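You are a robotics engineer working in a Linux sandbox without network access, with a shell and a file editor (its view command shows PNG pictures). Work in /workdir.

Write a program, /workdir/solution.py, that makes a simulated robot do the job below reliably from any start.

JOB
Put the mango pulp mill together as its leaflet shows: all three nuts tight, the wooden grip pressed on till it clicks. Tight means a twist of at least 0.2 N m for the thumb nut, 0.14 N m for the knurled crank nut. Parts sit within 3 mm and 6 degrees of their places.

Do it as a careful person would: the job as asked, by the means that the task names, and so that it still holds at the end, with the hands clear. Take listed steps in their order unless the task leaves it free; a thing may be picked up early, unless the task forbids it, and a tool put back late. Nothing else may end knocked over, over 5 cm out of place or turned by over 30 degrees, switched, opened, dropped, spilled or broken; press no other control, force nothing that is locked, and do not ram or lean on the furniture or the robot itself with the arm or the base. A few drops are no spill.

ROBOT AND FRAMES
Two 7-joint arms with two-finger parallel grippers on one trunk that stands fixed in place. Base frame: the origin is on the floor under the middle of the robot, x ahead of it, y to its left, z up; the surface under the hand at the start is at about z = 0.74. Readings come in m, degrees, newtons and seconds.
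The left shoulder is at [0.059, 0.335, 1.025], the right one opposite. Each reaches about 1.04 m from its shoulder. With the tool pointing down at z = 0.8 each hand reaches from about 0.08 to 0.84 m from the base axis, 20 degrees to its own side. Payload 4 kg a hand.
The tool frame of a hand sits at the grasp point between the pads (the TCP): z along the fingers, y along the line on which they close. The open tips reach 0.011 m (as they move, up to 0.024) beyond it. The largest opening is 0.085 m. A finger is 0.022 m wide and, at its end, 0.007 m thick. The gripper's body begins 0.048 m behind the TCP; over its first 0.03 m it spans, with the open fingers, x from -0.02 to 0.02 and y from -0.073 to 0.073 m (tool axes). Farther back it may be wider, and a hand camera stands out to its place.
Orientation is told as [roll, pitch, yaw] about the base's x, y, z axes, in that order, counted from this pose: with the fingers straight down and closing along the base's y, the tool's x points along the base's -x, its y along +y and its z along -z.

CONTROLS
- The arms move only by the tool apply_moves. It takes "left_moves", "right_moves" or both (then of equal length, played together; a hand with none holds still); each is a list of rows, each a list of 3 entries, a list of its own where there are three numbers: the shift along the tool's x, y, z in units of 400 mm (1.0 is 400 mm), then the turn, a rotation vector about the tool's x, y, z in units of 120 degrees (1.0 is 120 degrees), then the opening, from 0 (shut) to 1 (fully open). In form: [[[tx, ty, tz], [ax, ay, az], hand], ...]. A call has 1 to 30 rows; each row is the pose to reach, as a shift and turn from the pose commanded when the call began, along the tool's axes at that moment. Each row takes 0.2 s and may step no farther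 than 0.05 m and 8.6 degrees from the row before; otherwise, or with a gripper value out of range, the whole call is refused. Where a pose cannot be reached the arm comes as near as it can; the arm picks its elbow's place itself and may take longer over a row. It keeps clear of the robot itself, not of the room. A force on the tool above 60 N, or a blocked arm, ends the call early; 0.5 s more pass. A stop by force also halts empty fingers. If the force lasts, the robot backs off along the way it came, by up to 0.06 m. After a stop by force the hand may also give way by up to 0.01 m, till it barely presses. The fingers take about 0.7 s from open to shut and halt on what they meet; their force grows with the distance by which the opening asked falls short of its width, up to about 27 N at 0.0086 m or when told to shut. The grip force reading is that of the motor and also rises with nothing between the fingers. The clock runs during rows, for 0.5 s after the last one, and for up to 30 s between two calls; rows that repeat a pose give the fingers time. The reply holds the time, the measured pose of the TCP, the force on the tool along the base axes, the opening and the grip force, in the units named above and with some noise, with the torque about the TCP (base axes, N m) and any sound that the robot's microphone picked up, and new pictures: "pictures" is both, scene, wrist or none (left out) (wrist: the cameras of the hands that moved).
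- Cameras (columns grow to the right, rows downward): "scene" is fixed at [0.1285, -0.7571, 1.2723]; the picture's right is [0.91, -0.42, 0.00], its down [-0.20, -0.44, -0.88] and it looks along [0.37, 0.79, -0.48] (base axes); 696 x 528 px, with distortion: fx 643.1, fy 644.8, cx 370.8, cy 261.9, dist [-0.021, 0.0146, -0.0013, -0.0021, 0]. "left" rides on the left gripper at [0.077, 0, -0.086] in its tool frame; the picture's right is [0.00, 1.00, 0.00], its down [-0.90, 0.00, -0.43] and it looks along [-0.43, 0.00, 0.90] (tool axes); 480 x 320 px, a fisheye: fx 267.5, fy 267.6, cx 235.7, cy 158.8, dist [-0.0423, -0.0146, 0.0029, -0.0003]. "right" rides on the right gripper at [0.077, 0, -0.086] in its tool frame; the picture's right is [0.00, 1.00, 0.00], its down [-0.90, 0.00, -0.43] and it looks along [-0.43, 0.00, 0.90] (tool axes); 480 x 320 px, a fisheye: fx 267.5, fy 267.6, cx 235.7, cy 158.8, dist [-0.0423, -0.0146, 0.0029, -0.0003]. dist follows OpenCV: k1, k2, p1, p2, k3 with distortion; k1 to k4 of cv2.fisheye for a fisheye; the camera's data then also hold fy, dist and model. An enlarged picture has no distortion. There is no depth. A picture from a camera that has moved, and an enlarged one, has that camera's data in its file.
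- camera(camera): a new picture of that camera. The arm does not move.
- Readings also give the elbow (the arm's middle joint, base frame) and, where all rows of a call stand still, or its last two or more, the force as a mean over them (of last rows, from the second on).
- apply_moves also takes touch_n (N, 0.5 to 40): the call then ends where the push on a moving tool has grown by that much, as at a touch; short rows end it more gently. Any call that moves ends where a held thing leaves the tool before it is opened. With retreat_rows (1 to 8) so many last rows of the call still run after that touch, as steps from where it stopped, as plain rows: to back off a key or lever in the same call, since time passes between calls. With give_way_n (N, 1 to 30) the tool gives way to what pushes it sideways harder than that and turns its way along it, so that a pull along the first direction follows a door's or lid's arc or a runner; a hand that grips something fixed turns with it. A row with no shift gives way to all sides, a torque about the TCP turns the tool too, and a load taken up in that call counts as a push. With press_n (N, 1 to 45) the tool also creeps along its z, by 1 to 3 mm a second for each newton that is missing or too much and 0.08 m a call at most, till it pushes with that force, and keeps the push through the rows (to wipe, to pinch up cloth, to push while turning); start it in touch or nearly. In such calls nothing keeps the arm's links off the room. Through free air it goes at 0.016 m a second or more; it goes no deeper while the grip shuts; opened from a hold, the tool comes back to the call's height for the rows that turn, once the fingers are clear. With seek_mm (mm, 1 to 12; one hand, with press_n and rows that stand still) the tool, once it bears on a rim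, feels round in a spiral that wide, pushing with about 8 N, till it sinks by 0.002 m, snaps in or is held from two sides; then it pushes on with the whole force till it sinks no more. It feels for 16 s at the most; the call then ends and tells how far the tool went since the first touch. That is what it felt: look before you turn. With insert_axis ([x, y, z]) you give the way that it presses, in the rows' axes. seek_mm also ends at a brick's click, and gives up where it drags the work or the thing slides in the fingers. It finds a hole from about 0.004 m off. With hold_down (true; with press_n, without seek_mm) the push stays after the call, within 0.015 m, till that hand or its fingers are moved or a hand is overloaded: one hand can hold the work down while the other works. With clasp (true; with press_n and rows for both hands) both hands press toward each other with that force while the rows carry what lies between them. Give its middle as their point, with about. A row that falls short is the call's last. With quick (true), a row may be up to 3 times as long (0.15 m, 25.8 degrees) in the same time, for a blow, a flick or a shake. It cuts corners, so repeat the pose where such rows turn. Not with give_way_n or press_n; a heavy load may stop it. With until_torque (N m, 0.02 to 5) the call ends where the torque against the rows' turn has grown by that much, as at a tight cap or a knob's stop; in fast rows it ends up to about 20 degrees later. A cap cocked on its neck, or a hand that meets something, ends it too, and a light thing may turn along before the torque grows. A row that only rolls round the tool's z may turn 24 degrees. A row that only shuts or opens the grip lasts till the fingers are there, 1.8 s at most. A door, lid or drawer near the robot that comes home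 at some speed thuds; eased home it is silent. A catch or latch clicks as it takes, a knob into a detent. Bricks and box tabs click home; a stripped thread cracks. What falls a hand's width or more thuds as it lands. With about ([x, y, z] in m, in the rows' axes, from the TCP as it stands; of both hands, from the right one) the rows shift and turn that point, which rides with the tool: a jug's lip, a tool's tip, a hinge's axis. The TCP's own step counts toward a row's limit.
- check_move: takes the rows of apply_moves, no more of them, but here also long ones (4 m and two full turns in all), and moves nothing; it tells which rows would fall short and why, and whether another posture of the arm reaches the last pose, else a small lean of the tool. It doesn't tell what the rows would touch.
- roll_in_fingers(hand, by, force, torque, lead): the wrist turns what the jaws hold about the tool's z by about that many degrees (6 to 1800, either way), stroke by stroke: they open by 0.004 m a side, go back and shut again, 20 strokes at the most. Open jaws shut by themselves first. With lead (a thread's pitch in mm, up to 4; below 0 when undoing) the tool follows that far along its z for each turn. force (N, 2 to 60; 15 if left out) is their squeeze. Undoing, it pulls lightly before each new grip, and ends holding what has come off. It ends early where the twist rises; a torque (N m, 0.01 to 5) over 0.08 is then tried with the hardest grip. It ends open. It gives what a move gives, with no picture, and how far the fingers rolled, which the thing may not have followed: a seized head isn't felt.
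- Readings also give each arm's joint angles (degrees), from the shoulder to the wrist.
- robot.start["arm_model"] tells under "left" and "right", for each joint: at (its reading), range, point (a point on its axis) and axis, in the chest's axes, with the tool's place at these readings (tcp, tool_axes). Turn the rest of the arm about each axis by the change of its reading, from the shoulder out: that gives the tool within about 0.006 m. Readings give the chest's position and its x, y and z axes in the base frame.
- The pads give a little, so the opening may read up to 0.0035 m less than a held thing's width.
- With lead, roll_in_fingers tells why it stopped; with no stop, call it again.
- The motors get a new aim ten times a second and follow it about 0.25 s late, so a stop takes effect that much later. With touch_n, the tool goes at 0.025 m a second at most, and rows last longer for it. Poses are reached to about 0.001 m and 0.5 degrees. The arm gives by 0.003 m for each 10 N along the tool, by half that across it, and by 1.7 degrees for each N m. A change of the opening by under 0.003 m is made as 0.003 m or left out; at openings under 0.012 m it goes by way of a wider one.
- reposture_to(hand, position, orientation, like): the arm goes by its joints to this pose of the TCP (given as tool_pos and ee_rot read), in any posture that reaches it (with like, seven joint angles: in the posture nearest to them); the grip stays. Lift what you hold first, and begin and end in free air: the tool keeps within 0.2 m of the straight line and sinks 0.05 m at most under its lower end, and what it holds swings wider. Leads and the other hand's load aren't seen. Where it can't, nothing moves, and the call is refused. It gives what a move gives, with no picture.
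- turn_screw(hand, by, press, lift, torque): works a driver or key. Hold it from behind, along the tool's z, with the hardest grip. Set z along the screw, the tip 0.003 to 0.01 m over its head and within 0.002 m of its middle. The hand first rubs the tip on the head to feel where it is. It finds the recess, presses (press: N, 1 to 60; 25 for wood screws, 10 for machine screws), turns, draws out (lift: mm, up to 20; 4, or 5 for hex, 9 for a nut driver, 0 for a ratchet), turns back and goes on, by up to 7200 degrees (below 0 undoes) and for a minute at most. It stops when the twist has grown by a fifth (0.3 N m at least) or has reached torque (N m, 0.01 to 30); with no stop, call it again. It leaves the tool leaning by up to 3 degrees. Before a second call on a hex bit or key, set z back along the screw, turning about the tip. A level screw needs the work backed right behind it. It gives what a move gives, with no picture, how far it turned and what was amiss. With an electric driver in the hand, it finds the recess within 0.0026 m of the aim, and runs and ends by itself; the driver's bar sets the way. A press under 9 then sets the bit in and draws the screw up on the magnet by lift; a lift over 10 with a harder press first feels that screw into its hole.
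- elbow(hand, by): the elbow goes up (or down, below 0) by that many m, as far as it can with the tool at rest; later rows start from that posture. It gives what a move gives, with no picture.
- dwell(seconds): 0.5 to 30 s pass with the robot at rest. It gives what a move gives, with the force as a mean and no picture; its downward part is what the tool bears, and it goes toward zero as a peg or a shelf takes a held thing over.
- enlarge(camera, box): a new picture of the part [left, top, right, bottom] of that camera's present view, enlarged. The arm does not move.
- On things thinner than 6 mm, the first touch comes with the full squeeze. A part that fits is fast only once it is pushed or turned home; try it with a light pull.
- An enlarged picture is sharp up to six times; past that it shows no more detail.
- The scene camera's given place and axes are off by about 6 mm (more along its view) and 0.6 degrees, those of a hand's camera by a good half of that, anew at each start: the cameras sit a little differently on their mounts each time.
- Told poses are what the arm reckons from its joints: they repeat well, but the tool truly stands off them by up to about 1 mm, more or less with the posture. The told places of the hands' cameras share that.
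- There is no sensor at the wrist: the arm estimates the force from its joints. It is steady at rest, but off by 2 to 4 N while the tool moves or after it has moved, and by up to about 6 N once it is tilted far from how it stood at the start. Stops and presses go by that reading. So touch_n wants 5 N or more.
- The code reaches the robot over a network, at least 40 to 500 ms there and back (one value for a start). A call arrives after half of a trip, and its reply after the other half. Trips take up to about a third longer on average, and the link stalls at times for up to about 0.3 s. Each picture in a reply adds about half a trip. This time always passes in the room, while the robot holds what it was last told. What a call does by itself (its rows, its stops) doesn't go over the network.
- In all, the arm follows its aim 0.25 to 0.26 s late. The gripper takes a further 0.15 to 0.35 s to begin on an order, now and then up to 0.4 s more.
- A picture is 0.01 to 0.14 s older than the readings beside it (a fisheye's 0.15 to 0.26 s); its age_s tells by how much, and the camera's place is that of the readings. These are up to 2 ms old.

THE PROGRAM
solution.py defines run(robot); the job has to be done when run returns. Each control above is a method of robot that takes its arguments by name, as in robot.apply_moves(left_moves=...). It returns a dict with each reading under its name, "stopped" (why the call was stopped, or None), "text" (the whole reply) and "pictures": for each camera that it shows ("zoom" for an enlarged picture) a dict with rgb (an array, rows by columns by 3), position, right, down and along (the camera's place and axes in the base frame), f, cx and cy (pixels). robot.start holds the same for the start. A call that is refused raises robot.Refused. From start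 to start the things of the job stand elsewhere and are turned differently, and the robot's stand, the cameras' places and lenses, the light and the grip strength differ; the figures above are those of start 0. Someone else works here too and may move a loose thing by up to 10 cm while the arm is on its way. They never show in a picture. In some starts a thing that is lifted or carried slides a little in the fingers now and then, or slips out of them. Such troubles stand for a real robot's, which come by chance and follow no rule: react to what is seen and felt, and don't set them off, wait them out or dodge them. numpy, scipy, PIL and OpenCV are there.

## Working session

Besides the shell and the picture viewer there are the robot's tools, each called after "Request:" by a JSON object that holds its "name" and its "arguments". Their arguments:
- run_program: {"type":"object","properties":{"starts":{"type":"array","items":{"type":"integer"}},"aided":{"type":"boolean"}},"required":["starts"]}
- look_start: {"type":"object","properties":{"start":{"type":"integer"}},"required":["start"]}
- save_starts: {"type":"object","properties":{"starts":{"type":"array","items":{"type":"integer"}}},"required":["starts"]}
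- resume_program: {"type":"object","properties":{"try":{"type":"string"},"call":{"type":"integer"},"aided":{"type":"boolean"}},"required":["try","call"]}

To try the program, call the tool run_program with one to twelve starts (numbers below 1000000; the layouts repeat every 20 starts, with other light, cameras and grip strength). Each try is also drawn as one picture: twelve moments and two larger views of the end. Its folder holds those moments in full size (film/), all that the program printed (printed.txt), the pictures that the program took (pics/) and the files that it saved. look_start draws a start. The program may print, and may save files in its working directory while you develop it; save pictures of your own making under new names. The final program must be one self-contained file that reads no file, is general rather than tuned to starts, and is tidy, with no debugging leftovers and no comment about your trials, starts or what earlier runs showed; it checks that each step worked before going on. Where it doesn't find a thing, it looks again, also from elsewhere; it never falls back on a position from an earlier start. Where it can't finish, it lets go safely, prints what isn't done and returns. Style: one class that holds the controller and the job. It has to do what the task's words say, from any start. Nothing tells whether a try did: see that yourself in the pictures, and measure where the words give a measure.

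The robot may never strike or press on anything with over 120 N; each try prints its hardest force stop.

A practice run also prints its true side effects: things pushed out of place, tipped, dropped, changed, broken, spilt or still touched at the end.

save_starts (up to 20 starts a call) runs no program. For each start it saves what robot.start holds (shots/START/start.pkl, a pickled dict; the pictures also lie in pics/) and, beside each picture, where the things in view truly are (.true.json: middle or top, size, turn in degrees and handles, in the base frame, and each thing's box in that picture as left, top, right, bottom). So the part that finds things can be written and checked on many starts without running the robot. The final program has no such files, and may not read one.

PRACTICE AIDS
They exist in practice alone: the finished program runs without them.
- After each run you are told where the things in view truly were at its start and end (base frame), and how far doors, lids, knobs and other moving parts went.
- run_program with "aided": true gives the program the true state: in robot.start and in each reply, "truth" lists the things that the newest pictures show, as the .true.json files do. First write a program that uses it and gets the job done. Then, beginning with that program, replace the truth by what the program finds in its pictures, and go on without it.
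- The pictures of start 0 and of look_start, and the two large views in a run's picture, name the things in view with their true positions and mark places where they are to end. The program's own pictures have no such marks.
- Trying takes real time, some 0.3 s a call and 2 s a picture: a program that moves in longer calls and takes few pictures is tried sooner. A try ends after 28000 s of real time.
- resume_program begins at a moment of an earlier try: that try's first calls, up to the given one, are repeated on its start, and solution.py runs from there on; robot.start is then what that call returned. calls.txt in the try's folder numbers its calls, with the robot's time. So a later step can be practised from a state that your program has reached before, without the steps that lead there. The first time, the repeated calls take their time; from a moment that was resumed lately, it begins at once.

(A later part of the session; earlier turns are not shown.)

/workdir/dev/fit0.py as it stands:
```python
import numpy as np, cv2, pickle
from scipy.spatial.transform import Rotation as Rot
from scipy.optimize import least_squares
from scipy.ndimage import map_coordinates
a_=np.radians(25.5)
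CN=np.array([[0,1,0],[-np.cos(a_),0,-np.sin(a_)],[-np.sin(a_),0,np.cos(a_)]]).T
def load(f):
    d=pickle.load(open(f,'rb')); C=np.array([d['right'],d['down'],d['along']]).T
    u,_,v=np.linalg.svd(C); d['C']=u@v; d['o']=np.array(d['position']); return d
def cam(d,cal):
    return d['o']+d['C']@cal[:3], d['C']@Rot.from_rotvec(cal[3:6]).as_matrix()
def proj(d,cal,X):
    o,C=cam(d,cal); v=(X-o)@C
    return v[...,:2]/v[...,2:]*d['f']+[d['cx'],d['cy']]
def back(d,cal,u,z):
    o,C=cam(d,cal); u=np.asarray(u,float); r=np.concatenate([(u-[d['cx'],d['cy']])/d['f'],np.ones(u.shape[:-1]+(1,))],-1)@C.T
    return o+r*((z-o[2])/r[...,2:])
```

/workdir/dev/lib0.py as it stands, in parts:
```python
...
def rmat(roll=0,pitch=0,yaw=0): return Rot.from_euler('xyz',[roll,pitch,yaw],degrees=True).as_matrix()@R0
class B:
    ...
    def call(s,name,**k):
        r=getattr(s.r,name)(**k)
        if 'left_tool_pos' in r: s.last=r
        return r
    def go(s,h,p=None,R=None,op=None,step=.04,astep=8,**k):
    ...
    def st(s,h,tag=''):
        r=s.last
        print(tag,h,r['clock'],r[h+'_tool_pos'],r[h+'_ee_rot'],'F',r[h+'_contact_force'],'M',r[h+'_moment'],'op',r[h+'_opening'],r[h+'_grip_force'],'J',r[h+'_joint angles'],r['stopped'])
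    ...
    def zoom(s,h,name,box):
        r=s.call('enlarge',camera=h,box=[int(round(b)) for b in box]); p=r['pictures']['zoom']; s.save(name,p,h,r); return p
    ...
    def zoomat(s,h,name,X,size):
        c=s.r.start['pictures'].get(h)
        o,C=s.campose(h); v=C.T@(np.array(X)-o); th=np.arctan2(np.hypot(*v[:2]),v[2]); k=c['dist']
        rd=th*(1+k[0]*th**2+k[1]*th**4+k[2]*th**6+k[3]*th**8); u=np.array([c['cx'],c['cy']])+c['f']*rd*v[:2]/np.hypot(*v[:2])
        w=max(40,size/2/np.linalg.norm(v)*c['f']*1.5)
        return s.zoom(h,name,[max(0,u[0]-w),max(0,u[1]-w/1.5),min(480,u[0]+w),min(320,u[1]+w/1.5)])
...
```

```bash
cd /workdir; cat > dev/e3.py <<'E'
def run(robot):
    b=B(robot); h='left'
    def pr(t): 
        r=b.last; print(t,r['clock'],r[h+'_tool_pos'],r[h+'_ee_rot'],r[h+'_contact_force'])
    r=robot.enlarge(camera='left',box=[200,100,300,200]); print(r.keys()); r=robot.camera(camera='left'); print(r.keys())
    for p,yaw in(([.427,.374,.902],0),([.487,.314,.87],0),([.5,.3,.9],90)):
        b.go(h,p,rmat(0,0,yaw)); pr('moved')
        for i in range(3): b.call('dwell',seconds=.5); pr('  dwell')
        for i in range(3): b.go(h,p,rmat(0,0,yaw)); pr('  corr')
        b.call('dwell',seconds=.5); pr('  dwell')
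    for d in(.0002,.0002,.0005,-.0002,-.0005,.001,-.001):
        b.call('apply_moves',left_moves=[[[d/.4,0,0],[0,0,0],1]],pictures='none'); pr(f'step {d}')
    # eased
    for k in range(3):
        n=8; s=(1-np.cos(np.pi*np.arange(1,n+1)/n))/2
        b.call('apply_moves',left_moves=[[[.08*(-1)**k*t/.4,0,0],[0,0,0],1] for t in s],pictures='none'); pr('eased')
        b.call('dwell',seconds=.5); pr('  dwell')
E
cat dev/lib0.py dev/e3.py > solution.py
```

```text
(no output)
```

Request:
{"name": "run_program", "arguments": {"starts": [0]}}

```text
start 0: the program ran to its end; ended at 44 s after 39 calls; force stops 0; side effects: none; picture: runs/005_start0/film.png
truly, at the start (base frame, m): pulp mill stand middle [0.506, -0.012, 0.832], turned -7.0 degrees; pulp cup middle [0.417, 0.249, 0.773], turned -90.0 degrees; mill hopper middle [0.572, 0.374, 0.779], turned -90.0 degrees; sieve disc middle [0.427, 0.374, 0.752], turned -90.0 degrees; mill paddle middle [0.547, 0.241, 0.787], turned -90.0 degrees; shaft sleeve middle [0.51, -0.181, 0.755], turned -92.0 degrees; mill bridge middle [0.582, -0.269, 0.772], turned -92.0 degrees; mill crank middle [0.507, -0.28, 0.759], turned -92.0 degrees; thumb nut middle [0.39, -0.182, 0.753], turned -92.0 degrees; thumb nut middle [0.388, -0.252, 0.753], turned -92.0 degrees; knurled crank nut middle [0.385, -0.332, 0.752], turned -92.0 degrees; crank grip middle [0.444, -0.349, 0.761], turned -92.0 degrees; mill bowl tray middle [0.502, 0.319, 0.747], turned -90.0 degrees; mill crank tray middle [0.482, -0.265, 0.754], turned -92.0 degrees; pulp mill leaflet middle [0.791, -0.051, 0.873], turned -83.0 degrees
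truly, at the end (base frame, m): pulp mill stand middle [0.506, -0.012, 0.832], turned -7.0 degrees; pulp cup middle [0.417, 0.249, 0.773], turned -90.0 degrees; mill hopper middle [0.572, 0.374, 0.779], turned -90.0 degrees; sieve disc middle [0.427, 0.374, 0.752], turned -90.0 degrees; mill paddle middle [0.547, 0.241, 0.787], turned -90.0 degrees; shaft sleeve middle [0.51, -0.181, 0.755], turned -92.0 degrees; mill bridge middle [0.582, -0.269, 0.772], turned -92.0 degrees; mill crank middle [0.507, -0.28, 0.759], turned -92.0 degrees; thumb nut middle [0.39, -0.182, 0.753], turned -92.0 degrees; thumb nut middle [0.388, -0.252, 0.753], turned -92.0 degrees; knurled crank nut middle [0.385, -0.332, 0.752], turned -92.0 degrees; crank grip middle [0.444, -0.349, 0.761], turned -92.0 degrees; mill bowl tray middle [0.502, 0.319, 0.747], turned -90.0 degrees; mill crank tray middle [0.482, -0.265, 0.754], turned -92.0 degrees; pulp mill leaflet middle [0.791, -0.051, 0.873], turned -83.0 degrees
] [0.0, 0.0, 0.0] [-0.2, -0.1, -0.1]
  dwell 5.6 [0.4271, 0.3744, 0.9021] [0.0, 0.0, 0.0] [-0.3, 0.0, -0.1]
  corr 6.5 [0.4271, 0.3744, 0.9021] [0.0, 0.0, 0.0] [-0.3, 0.0, -0.1]
  corr 7.3 [0.4265, 0.3733, 0.9022] [0.0, 0.0, 0.0] [-0.7, -0.2, -0.2]
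  corr 8.1 [0.4279, 0.3739, 0.9015] [0.0, 0.0, 0.0] [-0.7, -0.7, 0.8]
  dwell 9.3 [0.4278, 0.3739, 0.9015] [0.0, 0.0, 0.0] [-0.8, -0.8, 0.8]
moved 10.5 [0.4861, 0.3138, 0.8696] [0.1, 0.2, 0.0] [-1.2, 1.1, 1.1]
  dwell 11.6 [0.4861, 0.3138, 0.87] [0.0, 0.0, 0.0] [-1.3, 1.3, 1.3]
  dwell 12.8 [0.4861, 0.3139, 0.8699] [0.0, 0.0, 0.0] [-1.2, 1.4, 1.2]
  dwell 13.9 [0.4861, 0.3139, 0.8699] [0.0, 0.0, 0.0] [-1.2, 1.4, 1.2]
  corr 14.7 [0.4876, 0.3144, 0.8698] [0.0, 0.0, 0.0] [-1.8, 1.1, 0.8]
  corr 15.7 [0.4873, 0.314, 0.8703] [0.0, 0.0, 0.0] [-1.6, 0.6, 0.7]
  corr 16.6 [0.4873, 0.3141, 0.8701] [0.0, 0.0, 0.0] [-1.5, 0.7, 0.7]
  dwell 17.7 [0.4873, 0.3141, 0.8702] [0.0, 0.0, 0.0] [-1.5, 0.6, 0.8]
moved 20.7 [0.4989, 0.2996, 0.9] [0.1, 0.1, 90.1] [-0.7, -1.0, 1.4]
  dwell 21.9 [0.4991, 0.2997, 0.9] [0.0, 0.1, 90.0] [-0.6, -0.8, 1.6]
  dwell 23.0 [0.4991, 0.2997, 0.9] [0.0, 0.1, 90.0] [-0.5, -0.8, 1.6]
  dwell 24.1 [0.4991, 0.2997, 0.9] [0.0, 0.1, 90.0] [-0.6, -0.7, 1.6]
  corr 25.0 [0.5009, 0.3002, 0.9002] [0.0, 0.1, 90.0] [-0.4, -0.4, 0.9]
  corr 25.8 [0.4987, 0.2996, 0.8996] [-0.1, -0.3, 89.9] [-0.6, -0.5, 0.4]
  corr 26.6 [0.5008, 0.3002, 0.8997] [-0.1, -0.2, 90.0] [-1.2, -0.3, 0.0]
  dwell 27.8 [0.5006, 0.3002, 0.8997] [-0.1, -0.2, 90.0] [-1.2, -0.3, 0.0]
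step 0.0002 28.6 [0.5006, 0.3002, 0.8997] [-0.1, -0.2, 90.0] [-1.1, -0.4, 0.0]
step 0.0002 29.4 [0.5006, 0.3002, 0.8997] [-0.1, -0.2, 90.0] [-1.1, -0.4, -0.1]
step 0.0005 30.3 [0.5001, 0.2992, 0.8998] [-0.1, -0.2, 90.0] [-0.6, -0.3, 0.1]
step -0.0002 31.1 [0.5002, 0.2993, 0.8998] [-0.1, -0.2, 90.0] [-0.7, -0.3, 0.1]
step -0.0005 31.9 [0.5007, 0.3005, 0.8999] [-0.1, -0.2, 90.0] [-0.9, -0.3, 0.1]
step 0.001 32.8 [0.5001, 0.2994, 0.8999] [0.0, -0.2, 90.0] [-0.9, -0.5, 0.4]
step -0.001 33.6 [0.5002, 0.2995, 0.9001] [-0.1, -0.2, 90.0] [-0.8, -0.5, 0.4]
eased 35.9 [0.5008, 0.2197, 0.9002] [0.2, 0.2, 90.0] [-1.3, 0.8, 0.6]
  dwell 37.0 [0.5009, 0.22, 0.9002] [0.2, 0.3, 90.0] [-1.3, 0.8, 0.6]
eased 39.2 [0.501, 0.3006, 0.9004] [0.1, 0.3, 90.1] [-0.2, -0.8, 0.5]
  dwell 40.4 [0.5009, 0.3003, 0.9002] [0.2, 0.3, 90.0] [-0.2, -0.8, 0.4]
eased 42.6 [0.5005, 0.2199, 0.9005] [0.2, 0.2, 90.0] [0.4, 0.6, 1.3]
  dwell 43.7 [0.5006, 0.2203, 0.9006] [0.2, 0.3, 90.0] [0.4, 0.5, 1.4]
```

```bash
cd /workdir; head -5 runs/005_start0/printed.txt | cut -c1-500; cat > dev/e4.py <<'E'
def run(robot):
    b=B(robot); T={t['name']:np.array(t['centre']) for t in robot.start['truth']}
    b.go('right',[.35,-.4,1.1])
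    for h,X,sg in(('left',T['sieve disc'],1),):
        k=0
        for off,yaw,pitch,roll in[((0,0,.15),0,0,0),((0,0,.15),60,0,0),((0,0,.15),120,0,0),((0,0,.15),180,0,0),((0,0,.15),90,0,0),((0,0,.09),90,0,0),((0,0,.09),0,0,0),((.06,0,.12),0,0,0),((.06,.06,.12),0,0,0),((.06,-.06,.12),0,0,0),((.03,0,.10),0,25,0),((-.04,0,.12),0,-15,0),((0,.04,.11),0,0,-20),((0,-.04,.11),0,0,20)]:
            if abs(yaw)==180: yaw=179
            b.go(h,X+off,rmat(roll,pitch,sg*yaw)); b.call('dwell',seconds=1); b.zoomat(h,f'cal_{h}_{k}',X,.09); k+=1
    for h,X,sg in(('left',T['mill bowl tray'],1),('right',T['mill crank tray'],-1)):
        b.go(h,X+[-.06,0,.14],rmat())
        for i,op in enumerate((.085,.06,.035,.015,.085)):
            b.go(h,op=op); b.call('dwell',seconds=1); b.st(h); b.zoom(h,f'fing_{h}_{i}',[100,150,380,320]); print(i,b.last[h+'_opening'])
E
cat dev/lib0.py dev/e4.py > solution.py
```

```text
dict_keys(['stopped', 'text', '4.63 times; it has an f, cx and cy of its own', 'pictures'])
dict_keys(['stopped', 'text', 'taken', 'pictures'])
moved 2.2 [0.4269, 0.3745, 0.9018] [-0.2, -0.1, 0.0] [-0.7, -0.6, -0.1]
  dwell 3.4 [0.4272, 0.3744, 0.9022] [0.0, 0.0, 0.0] [-0.3, -0.1, -0.1]
  dwell 4.5 [0.4271, 0.3744, 0.9021] [0.0, 0.0, 0.0] [-0.2, -0.1, -0.1]
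```

Request:
{"name": "run_program", "arguments": {"starts": [0,9,12], "aided": true}}

```text
start 0: the program ran to its end; ended at 89 s after 75 calls; force stops 0; side effects: none; picture: runs/006_start0/film.png
truly, at the start (base frame, m): pulp mill stand middle [0.506, -0.012, 0.832], turned -7.0 degrees; pulp cup middle [0.417, 0.249, 0.773], turned -90.0 degrees; mill hopper middle [0.572, 0.374, 0.779], turned -90.0 degrees; sieve disc middle [0.427, 0.374, 0.752], turned -90.0 degrees; mill paddle middle [0.547, 0.241, 0.787], turned -90.0 degrees; shaft sleeve middle [0.51, -0.181, 0.755], turned -92.0 degrees; mill bridge middle [0.582, -0.269, 0.772], turned -92.0 degrees; mill crank middle [0.507, -0.28, 0.759], turned -92.0 degrees; thumb nut middle [0.39, -0.182, 0.753], turned -92.0 degrees; thumb nut middle [0.388, -0.252, 0.753], turned -92.0 degrees; knurled crank nut middle [0.385, -0.332, 0.752], turned -92.0 degrees; crank grip middle [0.444, -0.349, 0.761], turned -92.0 degrees; mill bowl tray middle [0.502, 0.319, 0.747], turned -90.0 degrees; mill crank tray middle [0.482, -0.265, 0.754], turned -92.0 degrees; pulp mill leaflet middle [0.791, -0.051, 0.873], turned -83.0 degrees
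truly, at the end (base frame, m): pulp mill stand middle [0.506, -0.012, 0.832], turned -7.0 degrees; pulp cup middle [0.417, 0.249, 0.773], turned -90.0 degrees; mill hopper middle [0.572, 0.374, 0.779], turned -90.0 degrees; sieve disc middle [0.427, 0.374, 0.752], turned -90.0 degrees; mill paddle middle [0.547, 0.241, 0.787], turned -90.0 degrees; shaft sleeve middle [0.51, -0.181, 0.755], turned -92.0 degrees; mill bridge middle [0.582, -0.269, 0.772], turned -92.0 degrees; mill crank middle [0.507, -0.28, 0.759], turned -92.0 degrees; thumb nut middle [0.39, -0.182, 0.753], turned -92.0 degrees; thumb nut middle [0.388, -0.252, 0.753], turned -92.0 degrees; knurled crank nut middle [0.385, -0.332, 0.752], turned -92.0 degrees; crank grip middle [0.444, -0.349, 0.761], turned -92.0 degrees; mill bowl tray middle [0.502, 0.319, 0.747], turned -90.0 degrees; mill crank tray middle [0.482, -0.265, 0.754], turned -92.0 degrees; pulp mill leaflet middle [0.791, -0.051, 0.873], turned -83.0 degrees; ripe mango bottle middle [0.585, -0.66, 0.814], turned -40.0 degrees
 left 57.3 [0.4418, 0.319, 0.8874] [-0.1, 0.0, 0.0] F [-0.6, 0.3, 0.6] M [-0.16, 0.03, -0.06] op 0.0851 0.0 J [-40.7, 37.5, -63.5, 110.9, 40.1, 57.5, 138.6] None
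0 0.0851
 left 60.6 [0.4418, 0.319, 0.8874] [-0.1, 0.0, 0.0] F [-0.6, 0.3, 0.6] M [-0.15, 0.02, -0.06] op 0.0605 0.1 J [-40.7, 37.5, -63.5, 110.9, 40.1, 57.5, 138.6] None
1 0.0605
 left 63.9 [0.4418, 0.319, 0.8874] [-0.1, 0.0, 0.0] F [-0.6, 0.3, 0.7] M [-0.14, 0.04, -0.06] op 0.0352 0.0 J [-40.7, 37.5, -63.5, 110.9, 40.1, 57.5, 138.6] None
2 0.0352
 left 67.0 [0.4418, 0.319, 0.8874] [-0.1, 0.0, 0.0] F [-0.6, 0.3, 0.5] M [-0.17, 0.04, -0.07] op 0.0152 0.1 J [-40.7, 37.5, -63.5, 110.9, 40.1, 57.5, 138.6] None
3 0.0152
 left 70.5 [0.4418, 0.3191, 0.8874] [-0.1, 0.0, 0.0] F [-0.6, 0.4, 0.7] M [-0.16, 0.04, -0.06] op 0.0851 0.1 J [-40.7, 37.5, -63.5, 110.9, 40.1, 57.5, 138.6] None
4 0.0851
 right 75.4 [0.4226, -0.2648, 0.8943] [-0.1, -0.1, 0.0] F [-0.3, 1.2, -0.6] M [-0.25, -0.04, 0.19] op 0.0851 0.0 J [-35.1, 37.4, -68.0, 112.7, 41.3, 58.9, 127.7] None
0 0.0851
 right 78.5 [0.4226, -0.2648, 0.8943] [-0.1, -0.1, 0.0] F [-0.3, 1.2, -0.7] M [-0.25, -0.05, 0.2] op 0.0605 0.1 J [-35.1, 37.4, -68.0, 112.7, 41.3, 58.9, 127.7] None
1 0.0605
 right 81.8 [0.4226, -0.2648, 0.8943] [-0.1, -0.1, 0.0] F [-0.3, 1.1, -0.6] M [-0.24, -0.03, 0.2] op 0.0352 0.0 J [-35.1, 37.4, -68.0, 112.7, 41.3, 58.9, 127.7] None
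2 0.0352
 right 84.9 [0.4226, -0.2648, 0.8943] [-0.1, -0.1, 0.0] F [-0.3, 1.1, -0.6] M [-0.25, -0.04, 0.19] op 0.0152 0.2 J [-35.1, 37.4, -68.0, 112.7, 41.3, 58.9, 127.7] None
3 0.0152
 right 88.4 [0.4226, -0.2648, 0.8943] [-0.1, -0.1, 0.0] F [-0.3, 1.1, -0.7] M [-0.24, -0.07, 0.19] op 0.0851 0.1 J [-35.1, 37.4, -68.0, 112.7, 41.3, 58.9, 127.7] None
4 0.0851

start 9: the program ran to its end; ended at 90 s after 75 calls; force stops 0; side effects: none; picture: runs/006_start9/film.png
truly, at the start (base frame, m): pulp mill stand middle [0.55, 0.01, 0.832], turned 52.0 degrees; pulp cup middle [0.454, 0.234, 0.773], turned -91.0 degrees; mill hopper middle [0.612, 0.355, 0.779], turned -91.0 degrees; sieve disc middle [0.467, 0.358, 0.752], turned -91.0 degrees; mill paddle middle [0.583, 0.223, 0.787], turned -91.0 degrees; shaft sleeve middle [0.555, -0.191, 0.755], turned -83.0 degrees; mill bridge middle [0.639, -0.267, 0.772], turned -83.0 degrees; mill crank middle [0.567, -0.289, 0.759], turned -83.0 degrees; thumb nut middle [0.437, -0.21, 0.753], turned -83.0 degrees; thumb nut middle [0.445, -0.279, 0.753], turned -83.0 degrees; knurled crank nut middle [0.454, -0.359, 0.752], turned -83.0 degrees; crank grip middle [0.515, -0.367, 0.761], turned -83.0 degrees; mill crank tray middle [0.54, -0.278, 0.754], turned -83.0 degrees; mill bowl tray middle [0.54, 0.302, 0.747], turned -91.0 degrees
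truly, at the end (base frame, m): pulp mill stand middle [0.55, 0.01, 0.832], turned 52.0 degrees; pulp cup middle [0.454, 0.234, 0.773], turned -91.0 degrees; mill hopper middle [0.612, 0.355, 0.779], turned -91.0 degrees; sieve disc middle [0.467, 0.358, 0.752], turned -91.0 degrees; mill paddle middle [0.583, 0.223, 0.787], turned -91.0 degrees; shaft sleeve middle [0.555, -0.191, 0.755], turned -83.0 degrees; mill bridge middle [0.639, -0.267, 0.772], turned -83.0 degrees; mill crank middle [0.567, -0.289, 0.759], turned -83.0 degrees; thumb nut middle [0.437, -0.21, 0.753], turned -83.0 degrees; thumb nut middle [0.445, -0.279, 0.753], turned -83.0 degrees; knurled crank nut middle [0.454, -0.359, 0.752], turned -83.0 degrees; crank grip middle [0.515, -0.367, 0.761], turned -83.0 degrees; mill bowl tray middle [0.54, 0.302, 0.747], turned -91.0 degrees; mill crank tray middle [0.54, -0.278, 0.754], turned -83.0 degrees; ripe mango bottle middle [0.635, -0.66, 0.814], turned -40.0 degrees; pulp mill leaflet middle [0.837, 0.056, 0.873], turned -97.0 degrees
 left 59.1 [0.4793, 0.302, 0.887] [0.0, 0.0, -0.2] F [1.3, -0.8, 0.3] M [0.02, 0.26, 0.08] op 0.0853 0.1 J [-32.9, 38.9, -57.2, 103.9, 38.1, 58.9, 140.7] None
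0 0.0853
 left 62.3 [0.4793, 0.302, 0.8871] [0.0, 0.0, -0.2] F [1.3, -0.8, 0.2] M [0.01, 0.24, 0.09] op 0.0605 0.1 J [-32.9, 38.9, -57.2, 103.9, 38.1, 58.9, 140.7] None
1 0.0605
 left 65.4 [0.4793, 0.302, 0.8871] [0.0, 0.0, -0.2] F [1.3, -0.8, 0.2] M [0.03, 0.22, 0.11] op 0.0353 0.1 J [-32.9, 38.9, -57.2, 103.9, 38.1, 58.9, 140.7] None
2 0.0353
 left 68.5 [0.4793, 0.302, 0.8871] [0.0, 0.0, -0.2] F [1.2, -0.8, 0.2] M [0.02, 0.23, 0.09] op 0.0151 0.0 J [-32.9, 38.9, -57.2, 103.9, 38.1, 58.9, 140.7] None
3 0.0151
 left 72.0 [0.4793, 0.302, 0.887] [0.0, 0.0, -0.2] F [1.2, -0.9, 0.2] M [0.02, 0.23, 0.1] op 0.0853 0.0 J [-32.9, 38.9, -57.2, 103.9, 38.1, 58.9, 140.7] None
4 0.0853
 right 76.7 [0.4798, -0.2781, 0.8937] [0.0, 0.0, -0.1] F [0.4, -0.2, -0.7] M [0.04, -0.03, -0.11] op 0.0853 0.2 J [-31.0, 39.9, -60.2, 102.9, 39.5, 61.2, 136.0] None
0 0.0853
 right 79.8 [0.4798, -0.2781, 0.8937] [0.0, 0.0, -0.1] F [0.4, -0.1, -0.8] M [0.03, -0.03, -0.11] op 0.0605 0.0 J [-31.0, 39.9, -60.2, 102.9, 39.5, 61.2, 136.0] None
1 0.0605
 right 83.1 [0.4798, -0.2781, 0.8937] [0.0, 0.0, -0.1] F [0.4, -0.1, -0.8] M [0.02, -0.03, -0.11] op 0.0353 0.1 J [-31.0, 39.9, -60.2, 102.9, 39.5, 61.2, 136.0] None
2 0.0353
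 right 86.3 [0.4798, -0.2781, 0.8937] [0.0, 0.0, -0.1] F [0.4, -0.1, -0.8] M [0.03, -0.04, -0.11] op 0.0151 0.1 J [-31.0, 39.9, -60.2, 102.9, 39.5, 61.2, 136.0] None
3 0.0151
 right 89.8 [0.4798, -0.2781, 0.8937] [0.0, 0.0, -0.1] F [0.4, 0.0, -0.9] M [0.02, -0.03, -0.11] op 0.0853 0.1 J [-31.0, 39.9, -60.2, 102.9, 39.5, 61.2, 136.0] None
4 0.0853

start 12: the program ran to its end; ended at 85 s after 75 calls; force stops 0; side effects: none; picture: runs/006_start12/film.png
truly, at the start (base frame, m): pulp mill stand middle [0.454, -0.016, 0.832], turned 165.0 degrees; pulp cup middle [0.341, 0.228, 0.773], turned -96.0 degrees; mill hopper middle [0.508, 0.336, 0.779], turned -96.0 degrees; sieve disc middle [0.364, 0.351, 0.752], turned -96.0 degrees; mill paddle middle [0.47, 0.207, 0.787], turned -96.0 degrees; shaft sleeve middle [0.436, -0.185, 0.755], turned -89.0 degrees; mill bridge middle [0.512, -0.269, 0.772], turned -89.0 degrees; mill crank middle [0.437, -0.284, 0.759], turned -89.0 degrees; thumb nut middle [0.316, -0.191, 0.753], turned -89.0 degrees; thumb nut middle [0.316, -0.261, 0.753], turned -89.0 degrees; knurled crank nut middle [0.317, -0.341, 0.752], turned -89.0 degrees; crank grip middle [0.377, -0.356, 0.761], turned -89.0 degrees; pulp mill leaflet middle [0.75, -0.005, 0.873], turned -77.0 degrees; mill bowl tray middle [0.433, 0.288, 0.747], turned -96.0 degrees; mill crank tray middle [0.412, -0.27, 0.754], turned -89.0 degrees
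truly, at the end (base frame, m): pulp mill stand middle [0.454, -0.016, 0.832], turned 165.0 degrees; pulp cup middle [0.341, 0.228, 0.773], turned -96.0 degrees; mill hopper middle [0.508, 0.336, 0.779], turned -96.0 degrees; sieve disc middle [0.364, 0.351, 0.752], turned -96.0 degrees; mill paddle middle [0.47, 0.207, 0.787], turned -96.0 degrees; shaft sleeve middle [0.436, -0.185, 0.755], turned -89.0 degrees; mill bridge middle [0.512, -0.269, 0.772], turned -89.0 degrees; mill crank middle [0.437, -0.284, 0.759], turned -89.0 degrees; thumb nut middle [0.316, -0.191, 0.753], turned -89.0 degrees; thumb nut middle [0.316, -0.261, 0.753], turned -89.0 degrees; knurled crank nut middle [0.317, -0.341, 0.752], turned -89.0 degrees; crank grip middle [0.377, -0.356, 0.761], turned -89.0 degrees; mill bowl tray middle [0.433, 0.288, 0.747], turned -96.0 degrees; mill crank tray middle [0.412, -0.27, 0.754], turned -89.0 degrees; ripe mango bottle middle [0.535, -0.66, 0.814], turned -40.0 degrees
 left 55.3 [0.3732, 0.2881, 0.8871] [-0.2, -0.2, 0.0] F [-0.5, -0.1, -0.4] M [-0.13, -0.17, -0.12] op 0.0852 0.1 J [-40.0, 28.3, -63.7, 122.4, 33.9, 49.3, 135.8] None
0 0.0852
 left 58.2 [0.3731, 0.2881, 0.8871] [-0.2, -0.2, 0.0] F [-0.5, -0.2, -0.4] M [-0.12, -0.17, -0.11] op 0.0605 0.0 J [-40.0, 28.3, -63.7, 122.4, 33.9, 49.3, 135.8] None
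1 0.0605
 left 61.4 [0.3731, 0.2881, 0.8871] [-0.2, -0.2, 0.0] F [-0.5, -0.2, -0.4] M [-0.13, -0.17, -0.12] op 0.0352 0.1 J [-40.0, 28.3, -63.7, 122.4, 33.9, 49.3, 135.8] None
2 0.0352
 left 64.3 [0.3731, 0.2881, 0.8871] [-0.2, -0.2, 0.0] F [-0.5, -0.2, -0.4] M [-0.13, -0.17, -0.12] op 0.0152 0.2 J [-40.0, 28.3, -63.7, 122.4, 33.9, 49.3, 135.8] None
3 0.0152
 left 67.6 [0.3732, 0.2881, 0.8871] [-0.2, -0.2, 0.0] F [-0.5, -0.2, -0.4] M [-0.13, -0.18, -0.12] op 0.0852 0.1 J [-40.0, 28.3, -63.7, 122.4, 33.9, 49.3, 135.8] None
4 0.0852
 right 72.2 [0.3522, -0.2703, 0.8942] [0.0, -0.1, 0.0] F [0.3, -0.4, 0.4] M [0.1, 0.05, -0.07] op 0.0852 0.1 J [-41.8, 29.2, -72.0, 124.4, 36.3, 51.8, 127.8] None
0 0.0852
 right 75.3 [0.3522, -0.2703, 0.8942] [0.0, -0.1, 0.0] F [0.4, -0.4, 0.4] M [0.09, 0.05, -0.06] op 0.0605 0.1 J [-41.8, 29.2, -72.0, 124.4, 36.3, 51.8, 127.8] None
1 0.0605
 right 78.4 [0.3522, -0.2703, 0.8942] [0.0, -0.1, 0.0] F [0.5, -0.5, 0.4] M [0.09, 0.08, -0.07] op 0.0352 0.0 J [-41.8, 29.2, -72.0, 124.4, 36.3, 51.8, 127.8] None
2 0.0352
 right 81.4 [0.3522, -0.2703, 0.8942] [0.0, -0.1, 0.0] F [0.5, -0.5, 0.5] M [0.1, 0.06, -0.06] op 0.0152 0.0 J [-41.8, 29.2, -72.0, 124.4, 36.3, 51.8, 127.8] None
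3 0.0152
 right 85.1 [0.3522, -0.2703, 0.8942] [0.0, -0.1, 0.0] F [0.3, -0.4, 0.4] M [0.1, 0.04, -0.07] op 0.0852 0.1 J [-41.8, 29.2, -72.0, 124.4, 36.3, 51.8, 127.8] None
4 0.0852
```

```bash
cd /workdir/dev; ls ../runs; for r in ../runs/00[678]*; do python cal_a.py $r | grep -A1 -m1 ^cal | cut -c1-700; done
```

```text
002_start0
003_start0
004_start0
005_start0
006_start0
006_start12
006_start9
cal [-2.39  2.51  2.95] [-0.264  0.135  0.434] 0.7465186666253754 [np.float64(-0.002393), np.float64(0.00251), np.float64(0.002955), np.float64(-0.004611), np.float64(0.002349), np.float64(0.00757)]
0 [ 0.  -0.1] 0.012 | 1 [-0.19 -0.1 ] 0.01 | 2 [ 0.01 -0.03] 0.012 | 3 [-0.07 -0.04] 0.016 | 4 [0.09 0.11] 0.009 | 5 [ 0.05 -0.02] 0.01 | 6 [0.07 0.07] 0.01 | 7 [-0.12 -0.02] 0.012 | 8 [-0.01  0.06] 0.016 | 9 [-0.01 -0.12] 0.013 | 10 [ 0.09 -0.11] 0.009 | 11 [-0.12  0.09] 0.011 | 12 [ 0.23 -0.04] 0.008 | 13 [-0.05  0.25] 0.013 | 
cal [ 3.34 -0.17 -0.13] [ 0.039 -0.099 -0.29 ] 0.7467156439707013 [np.float64(0.003342), np.float64(-0.000167), np.float64(-0.000132), np.float64(0.000679), np.float64(-0.001732), np.float64(-0.005059)]
0 [ 0.07 -0.07] 0.009 | 1 [-0.11  0.12] 0.01 | 2 [ 0.13 -0.22] 0.012 | 3 [0.09 0.02] 0.013 | 4 [-0.03  0.16] 0.015 | 5 [-0.07  0.18] 0.016 | 6 [-0.03 -0.19] 0.015 | 7 [-0.06  0.02] 0.018 | 8 [-0.02  0.07] 0.013 | 9 [-0.03 -0.08] 0.02 | 10 [ 0.01 -0.01] 0.014 | 11 [ 0.   -0.14] 0.024 | 12 [-0.02  0.06] 0.011 | 13 [0.07 0.09] 0.01 | 
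cal [ 1.36 -0.37 -0.24] [-0.402  0.04   0.127] 0.7468423314615713 [np.float64(0.001364), np.float64(-0.000372), np.float64(-0.000241), np.float64(-0.007014), np.float64(0.000691), np.float64(0.002219)]
0 [ 0.01 -0.09] 0.009 | 1 [-0.03 -0.02] 0.016 | 2 [ 0.07 -0.  ] 0.021 | 3 [-0.03  0.03] 0.016 | 4 [-0.13 -0.08] 0.015 | 5 [ 0.1  -0.01] 0.02 | 6 [ 0.01 -0.05] 0.012 | 7 [0.06 0.15] 0.03 | 8 [-0.01 -0.05] 0.017 | 9 [ 0.01 -0.1 ] 0.048 | 10 [0.12 0.03] 0.009 | 11 [0.04 0.19] 0.014 | 12 [ 0.1  -0.04] 0.036 | 13 [-0.35  0.04] 0.018 | 
```

```bash
cd /workdir/dev; cat > fing.py <<'E'
from fit0 import *
CAL={0:[-0.002393,0.00251,0.002955,-0.004611,0.002349,0.00757],12:[0.003342,-0.000167,-0.000132,0.000679,-0.001732,-0.005059],9:[0.001364,-0.000372,-0.000241,-0.007014,0.000691,0.002219]}
def toolcam(s,i):
    d=load(f'../runs/006_start{s}/fing_left_{i}.pkl')
    # told mount averaged over settled views
    Ps=[];Rs=[]
    for k in range(14):
        e=load(f'../runs/006_start{s}/cal_left_{k}.pkl'); p,R=e['tool']; Ps.append((e['o']-p)@R); Rs.append(R.T@e['C'])
    d['o']=np.mean(Ps,0); d['C']=Rot.from_matrix(Rs).mean().as_matrix(); return d
if __name__=='__main__':
    rows=[]
    for s in(0,9,12):
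        row=[]
        for i,op in((0,.0851),(2,.0352)):
            d=toolcam(s,i); cal=np.array(CAL[s])
            if i==0: print(s,d['o'],d['f'],d['cx'],d['cy'])
            for sg in(-1,1):
                x,z=np.meshgrid(np.linspace(-.02,.02,320),np.linspace(.03,-.03,480)); X=np.stack([x,0*x+sg*op/2,z],-1)
                u=proj(d,cal,X).astype(np.float32); im=cv2.remap(d['rgb'],u[...,0],u[...,1],cv2.INTER_CUBIC)
                im=(255*(im/255.)**.6).astype(np.uint8)
                for xx in(-11,0,11): im[::4,int((xx+20)*8)]=(255,0,0)
                for zz in(-20,-10,0,10,20): im[int((30-zz)*8),::4]=(0,255,0)
                row.append(im)
        rows.append(np.hstack(row))
    cv2.imwrite('../v/a.png',np.vstack(rows)[:960,:,::-1])
E
python fing.py
```

```text
0 [ 0.07645926 -0.00019209 -0.08530092] 336.7 229.8 106.5
9 [ 0.07644491 -0.00015935 -0.08552629] 336.7 229.8 106.5
12 [ 0.07696293  0.00034362 -0.08541123] 336.7 229.8 106.5
```

View /workdir/v/a.png

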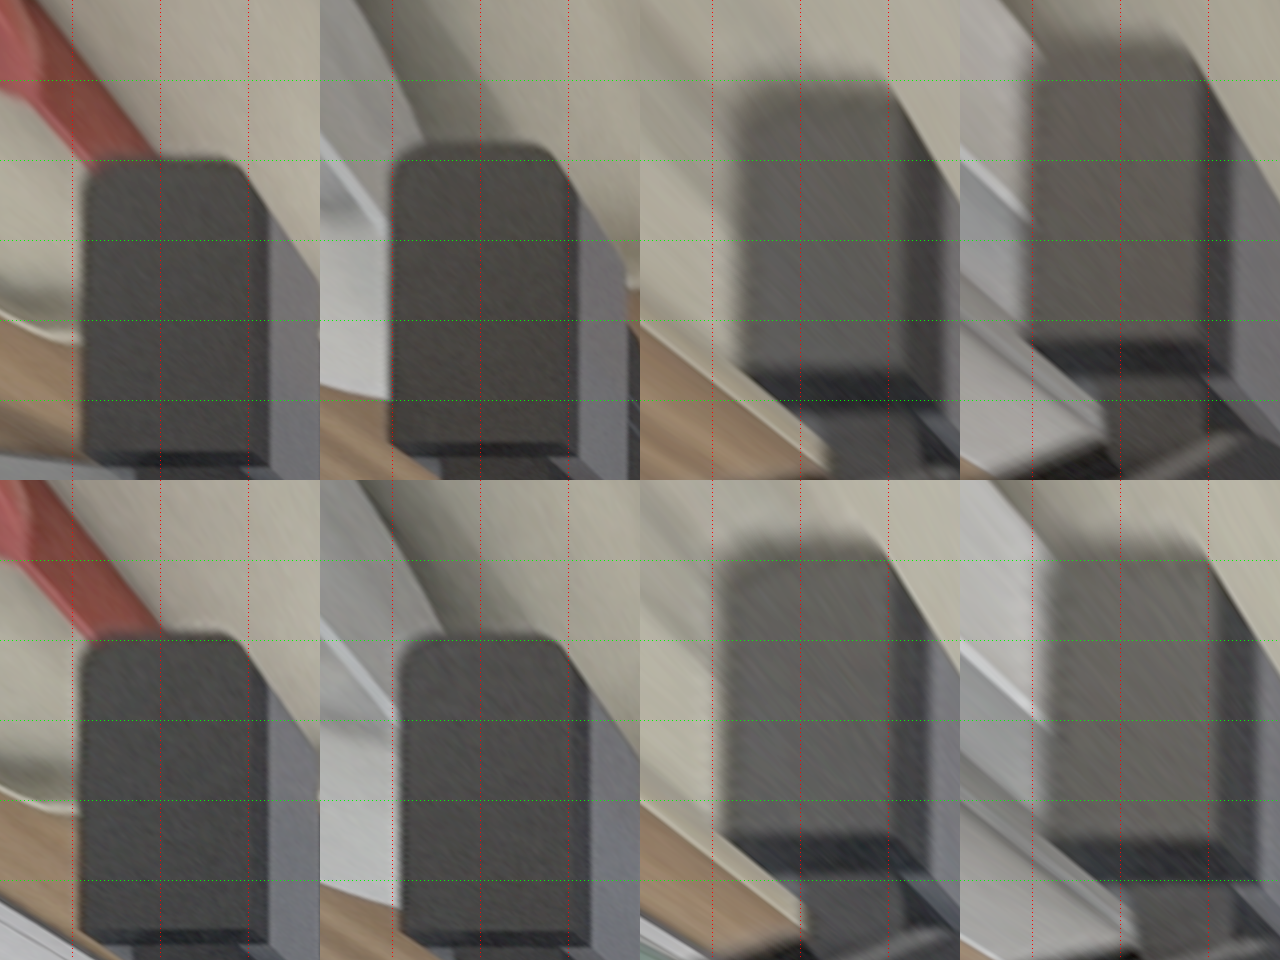

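```bash
cd /workdir/dev; cat > meas.py <<'E'
from fit0 import *
import sys
CAL0={'left':np.array([-0.002393,0.00251,0.002955,-0.004611,0.002349,0.00757]),'right':np.zeros(6)}
def side(f,c,z0,z1,hw,s,cal=None,dirv=None,g=10):
    d=load(f); cal=CAL0[d['hand']] if cal is None else cal
    o,C=cam(d,cal); v=np.array(c)-o[:2]; v/=np.linalg.norm(v); t=np.array([-v[1],v[0]]) if dirv is None else np.array(dirv)
    a,z=np.meshgrid(np.arange(-hw,hw,1/s),np.arange(z1,z0,-1/s)); X=np.stack([c[0]+a*t[0]/1e3,c[1]+a*t[1]/1e3,z/1e3],-1)
    u=proj(d,cal,X).astype(np.float32); im=cv2.remap(d['rgb'],u[...,0],u[...,1],cv2.INTER_CUBIC); im=(255*(im/255.)**.7).astype(np.uint8)
    for aa in range(-(hw//g)*g,hw,g): im[::3,int((aa+hw)*s)]=(255,0,255) if aa else (255,255,0)
    for zz in range(-(-z0//g)*g,z1,g):
        if zz>z0: im[int((z1-zz)*s),::3]=(0,255,255); cv2.putText(im,str(zz),(2,int((z1-zz)*s)-2),0,.4,(255,255,255))
    return im
def tile(ims,cols,out):
    h=max(i.shape[0] for i in ims); rows=[]
    for k in range(0,len(ims),cols):
        h=max(i.shape[0] for i in ims[k:k+cols])
        rows.append(np.hstack([np.pad(i,((0,h-i.shape[0]),(0,2),(0,0))) for i in ims[k:k+cols]]))
    w=max(r.shape[1] for r in rows); cv2.imwrite(out,np.vstack([np.pad(r,((0,2),(0,w-r.shape[1]),(0,0))) for r in rows])[:,:,::-1])
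if __name__=='__main__':
    R='../runs/003_start0/'
    tile([side(R+'paddle_30.pkl',(.547,.251),770,835,25,8,g=5),side(R+'paddle_30b.pkl',(.547,.251),735,800,45,8,g=5),
      side(R+'hopper_30.pkl',(.572,.374),730,840,65,4),side(R+'sieve_45.pkl',(.427,.374),720,790,50,5,g=5)],2,'../v/a.png')
E
python meas.py
```

```text
(no output)
```

View /workdir/v/a.png

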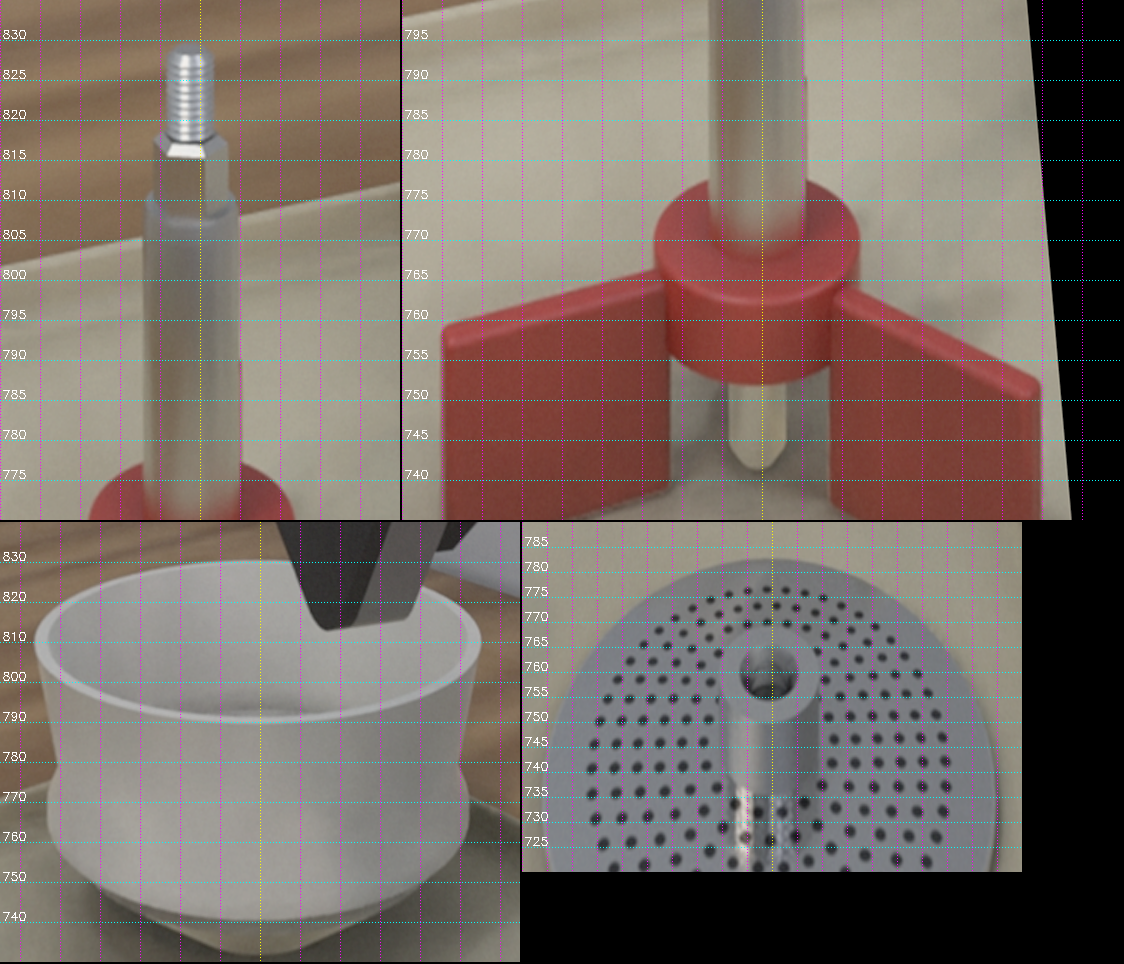

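```bash
cd /workdir/dev; cat > fing2.py <<'E'
from fing import *
def edge(d,U,n,w):
    g=d.setdefault('g',cv2.GaussianBlur(d['rgb'].astype(np.float32).mean(2),(0,0),.7))
    s=np.arange(-w,w+.01,.25); Q=U[:,None]+s[None,:,None]*n[:,None]
    v=map_coordinates(g,[Q[...,1],Q[...,0]],order=3,mode='nearest'); dv=np.gradient(v,axis=1)*4
    k=np.clip(dv.argmax(1),1,len(s)-2); i=np.arange(len(U)); a,b,c=dv[i,k-1],dv[i,k],dv[i,k+1]
    return s[k]+.25*np.clip(.5*(a-c)/(a-2*b+c-1e-9),-1,1),b
names='hx dy tip xn zn xp zp yn0 zn0 ys0 ys1'.split()
def segs(m,w):
    hx,dy,tip,xn,zn,xp,zp,yn0,zn0,ys0,ys1=m
    dz=np.sqrt(57.15**2-(w/2-5)**2)-np.sqrt(57.15**2-37.5**2); S=[]
    for s in(-1,1):
        y=s*(w/2+dy)
        S+=[((-hx,y,tip+dz-33),(-hx,y,tip+dz-6),(-1,0,0),16),((-6,y,tip+dz),(6,y,tip+dz),(0,0,1),8),((xn,y+s*1.5,zn+dz),(xn,y+s*5,zn+dz),(0,0,1),8)]
        S+=[((xp,s*10.5,zp),(xp,s*15.5,zp),(0,0,1),10),((xp,s*2,zp-zn0*(1-2/yn0)),(xp,s*7,zp-zn0*(1-7/yn0)),(0,0,1),10),((xp,s*ys0,zp-1.5),(xp,s*ys1,zp-4),(0,s,0),6)]
    P=[];T=[];O=[];G=[]
    for k,(a,b,o,n) in enumerate(S):
        a,b=np.array(a,float),np.array(b,float); t=np.linspace(0,1,n)[:,None]; P.append(a+t*(b-a)); T.append(np.tile(b-a,(n,1))); O.append(np.tile(o,(n,1))); G+=[k]*n
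    return np.vstack(P)/1e3,np.vstack(T)/1e3,np.vstack(O)/1e3,np.array(G)
if __name__=='__main__':
    from meas import tile
    ims=[]
    for s in(0,9,12):
        d=toolcam(s,0); cal=np.array(CAL[s])
        y,z=np.meshgrid(np.arange(-.03,.03,1e-4),np.arange(-.04,-.06,-1e-4)); X=np.stack([0*y+.0145,y,z],-1)
        u=proj(d,cal,X).astype(np.float32); im=cv2.remap(d['rgb'],u[...,0],u[...,1],cv2.INTER_CUBIC); im=(255*(im/255.)**.6).astype(np.uint8)
        im[::3,::50]=(255,0,0); im[::50,::3]=(0,255,0); ims.append(im)
    tile(ims,2,'../v/a.png')
E
python fing2.py
```

```text
(no output)
```

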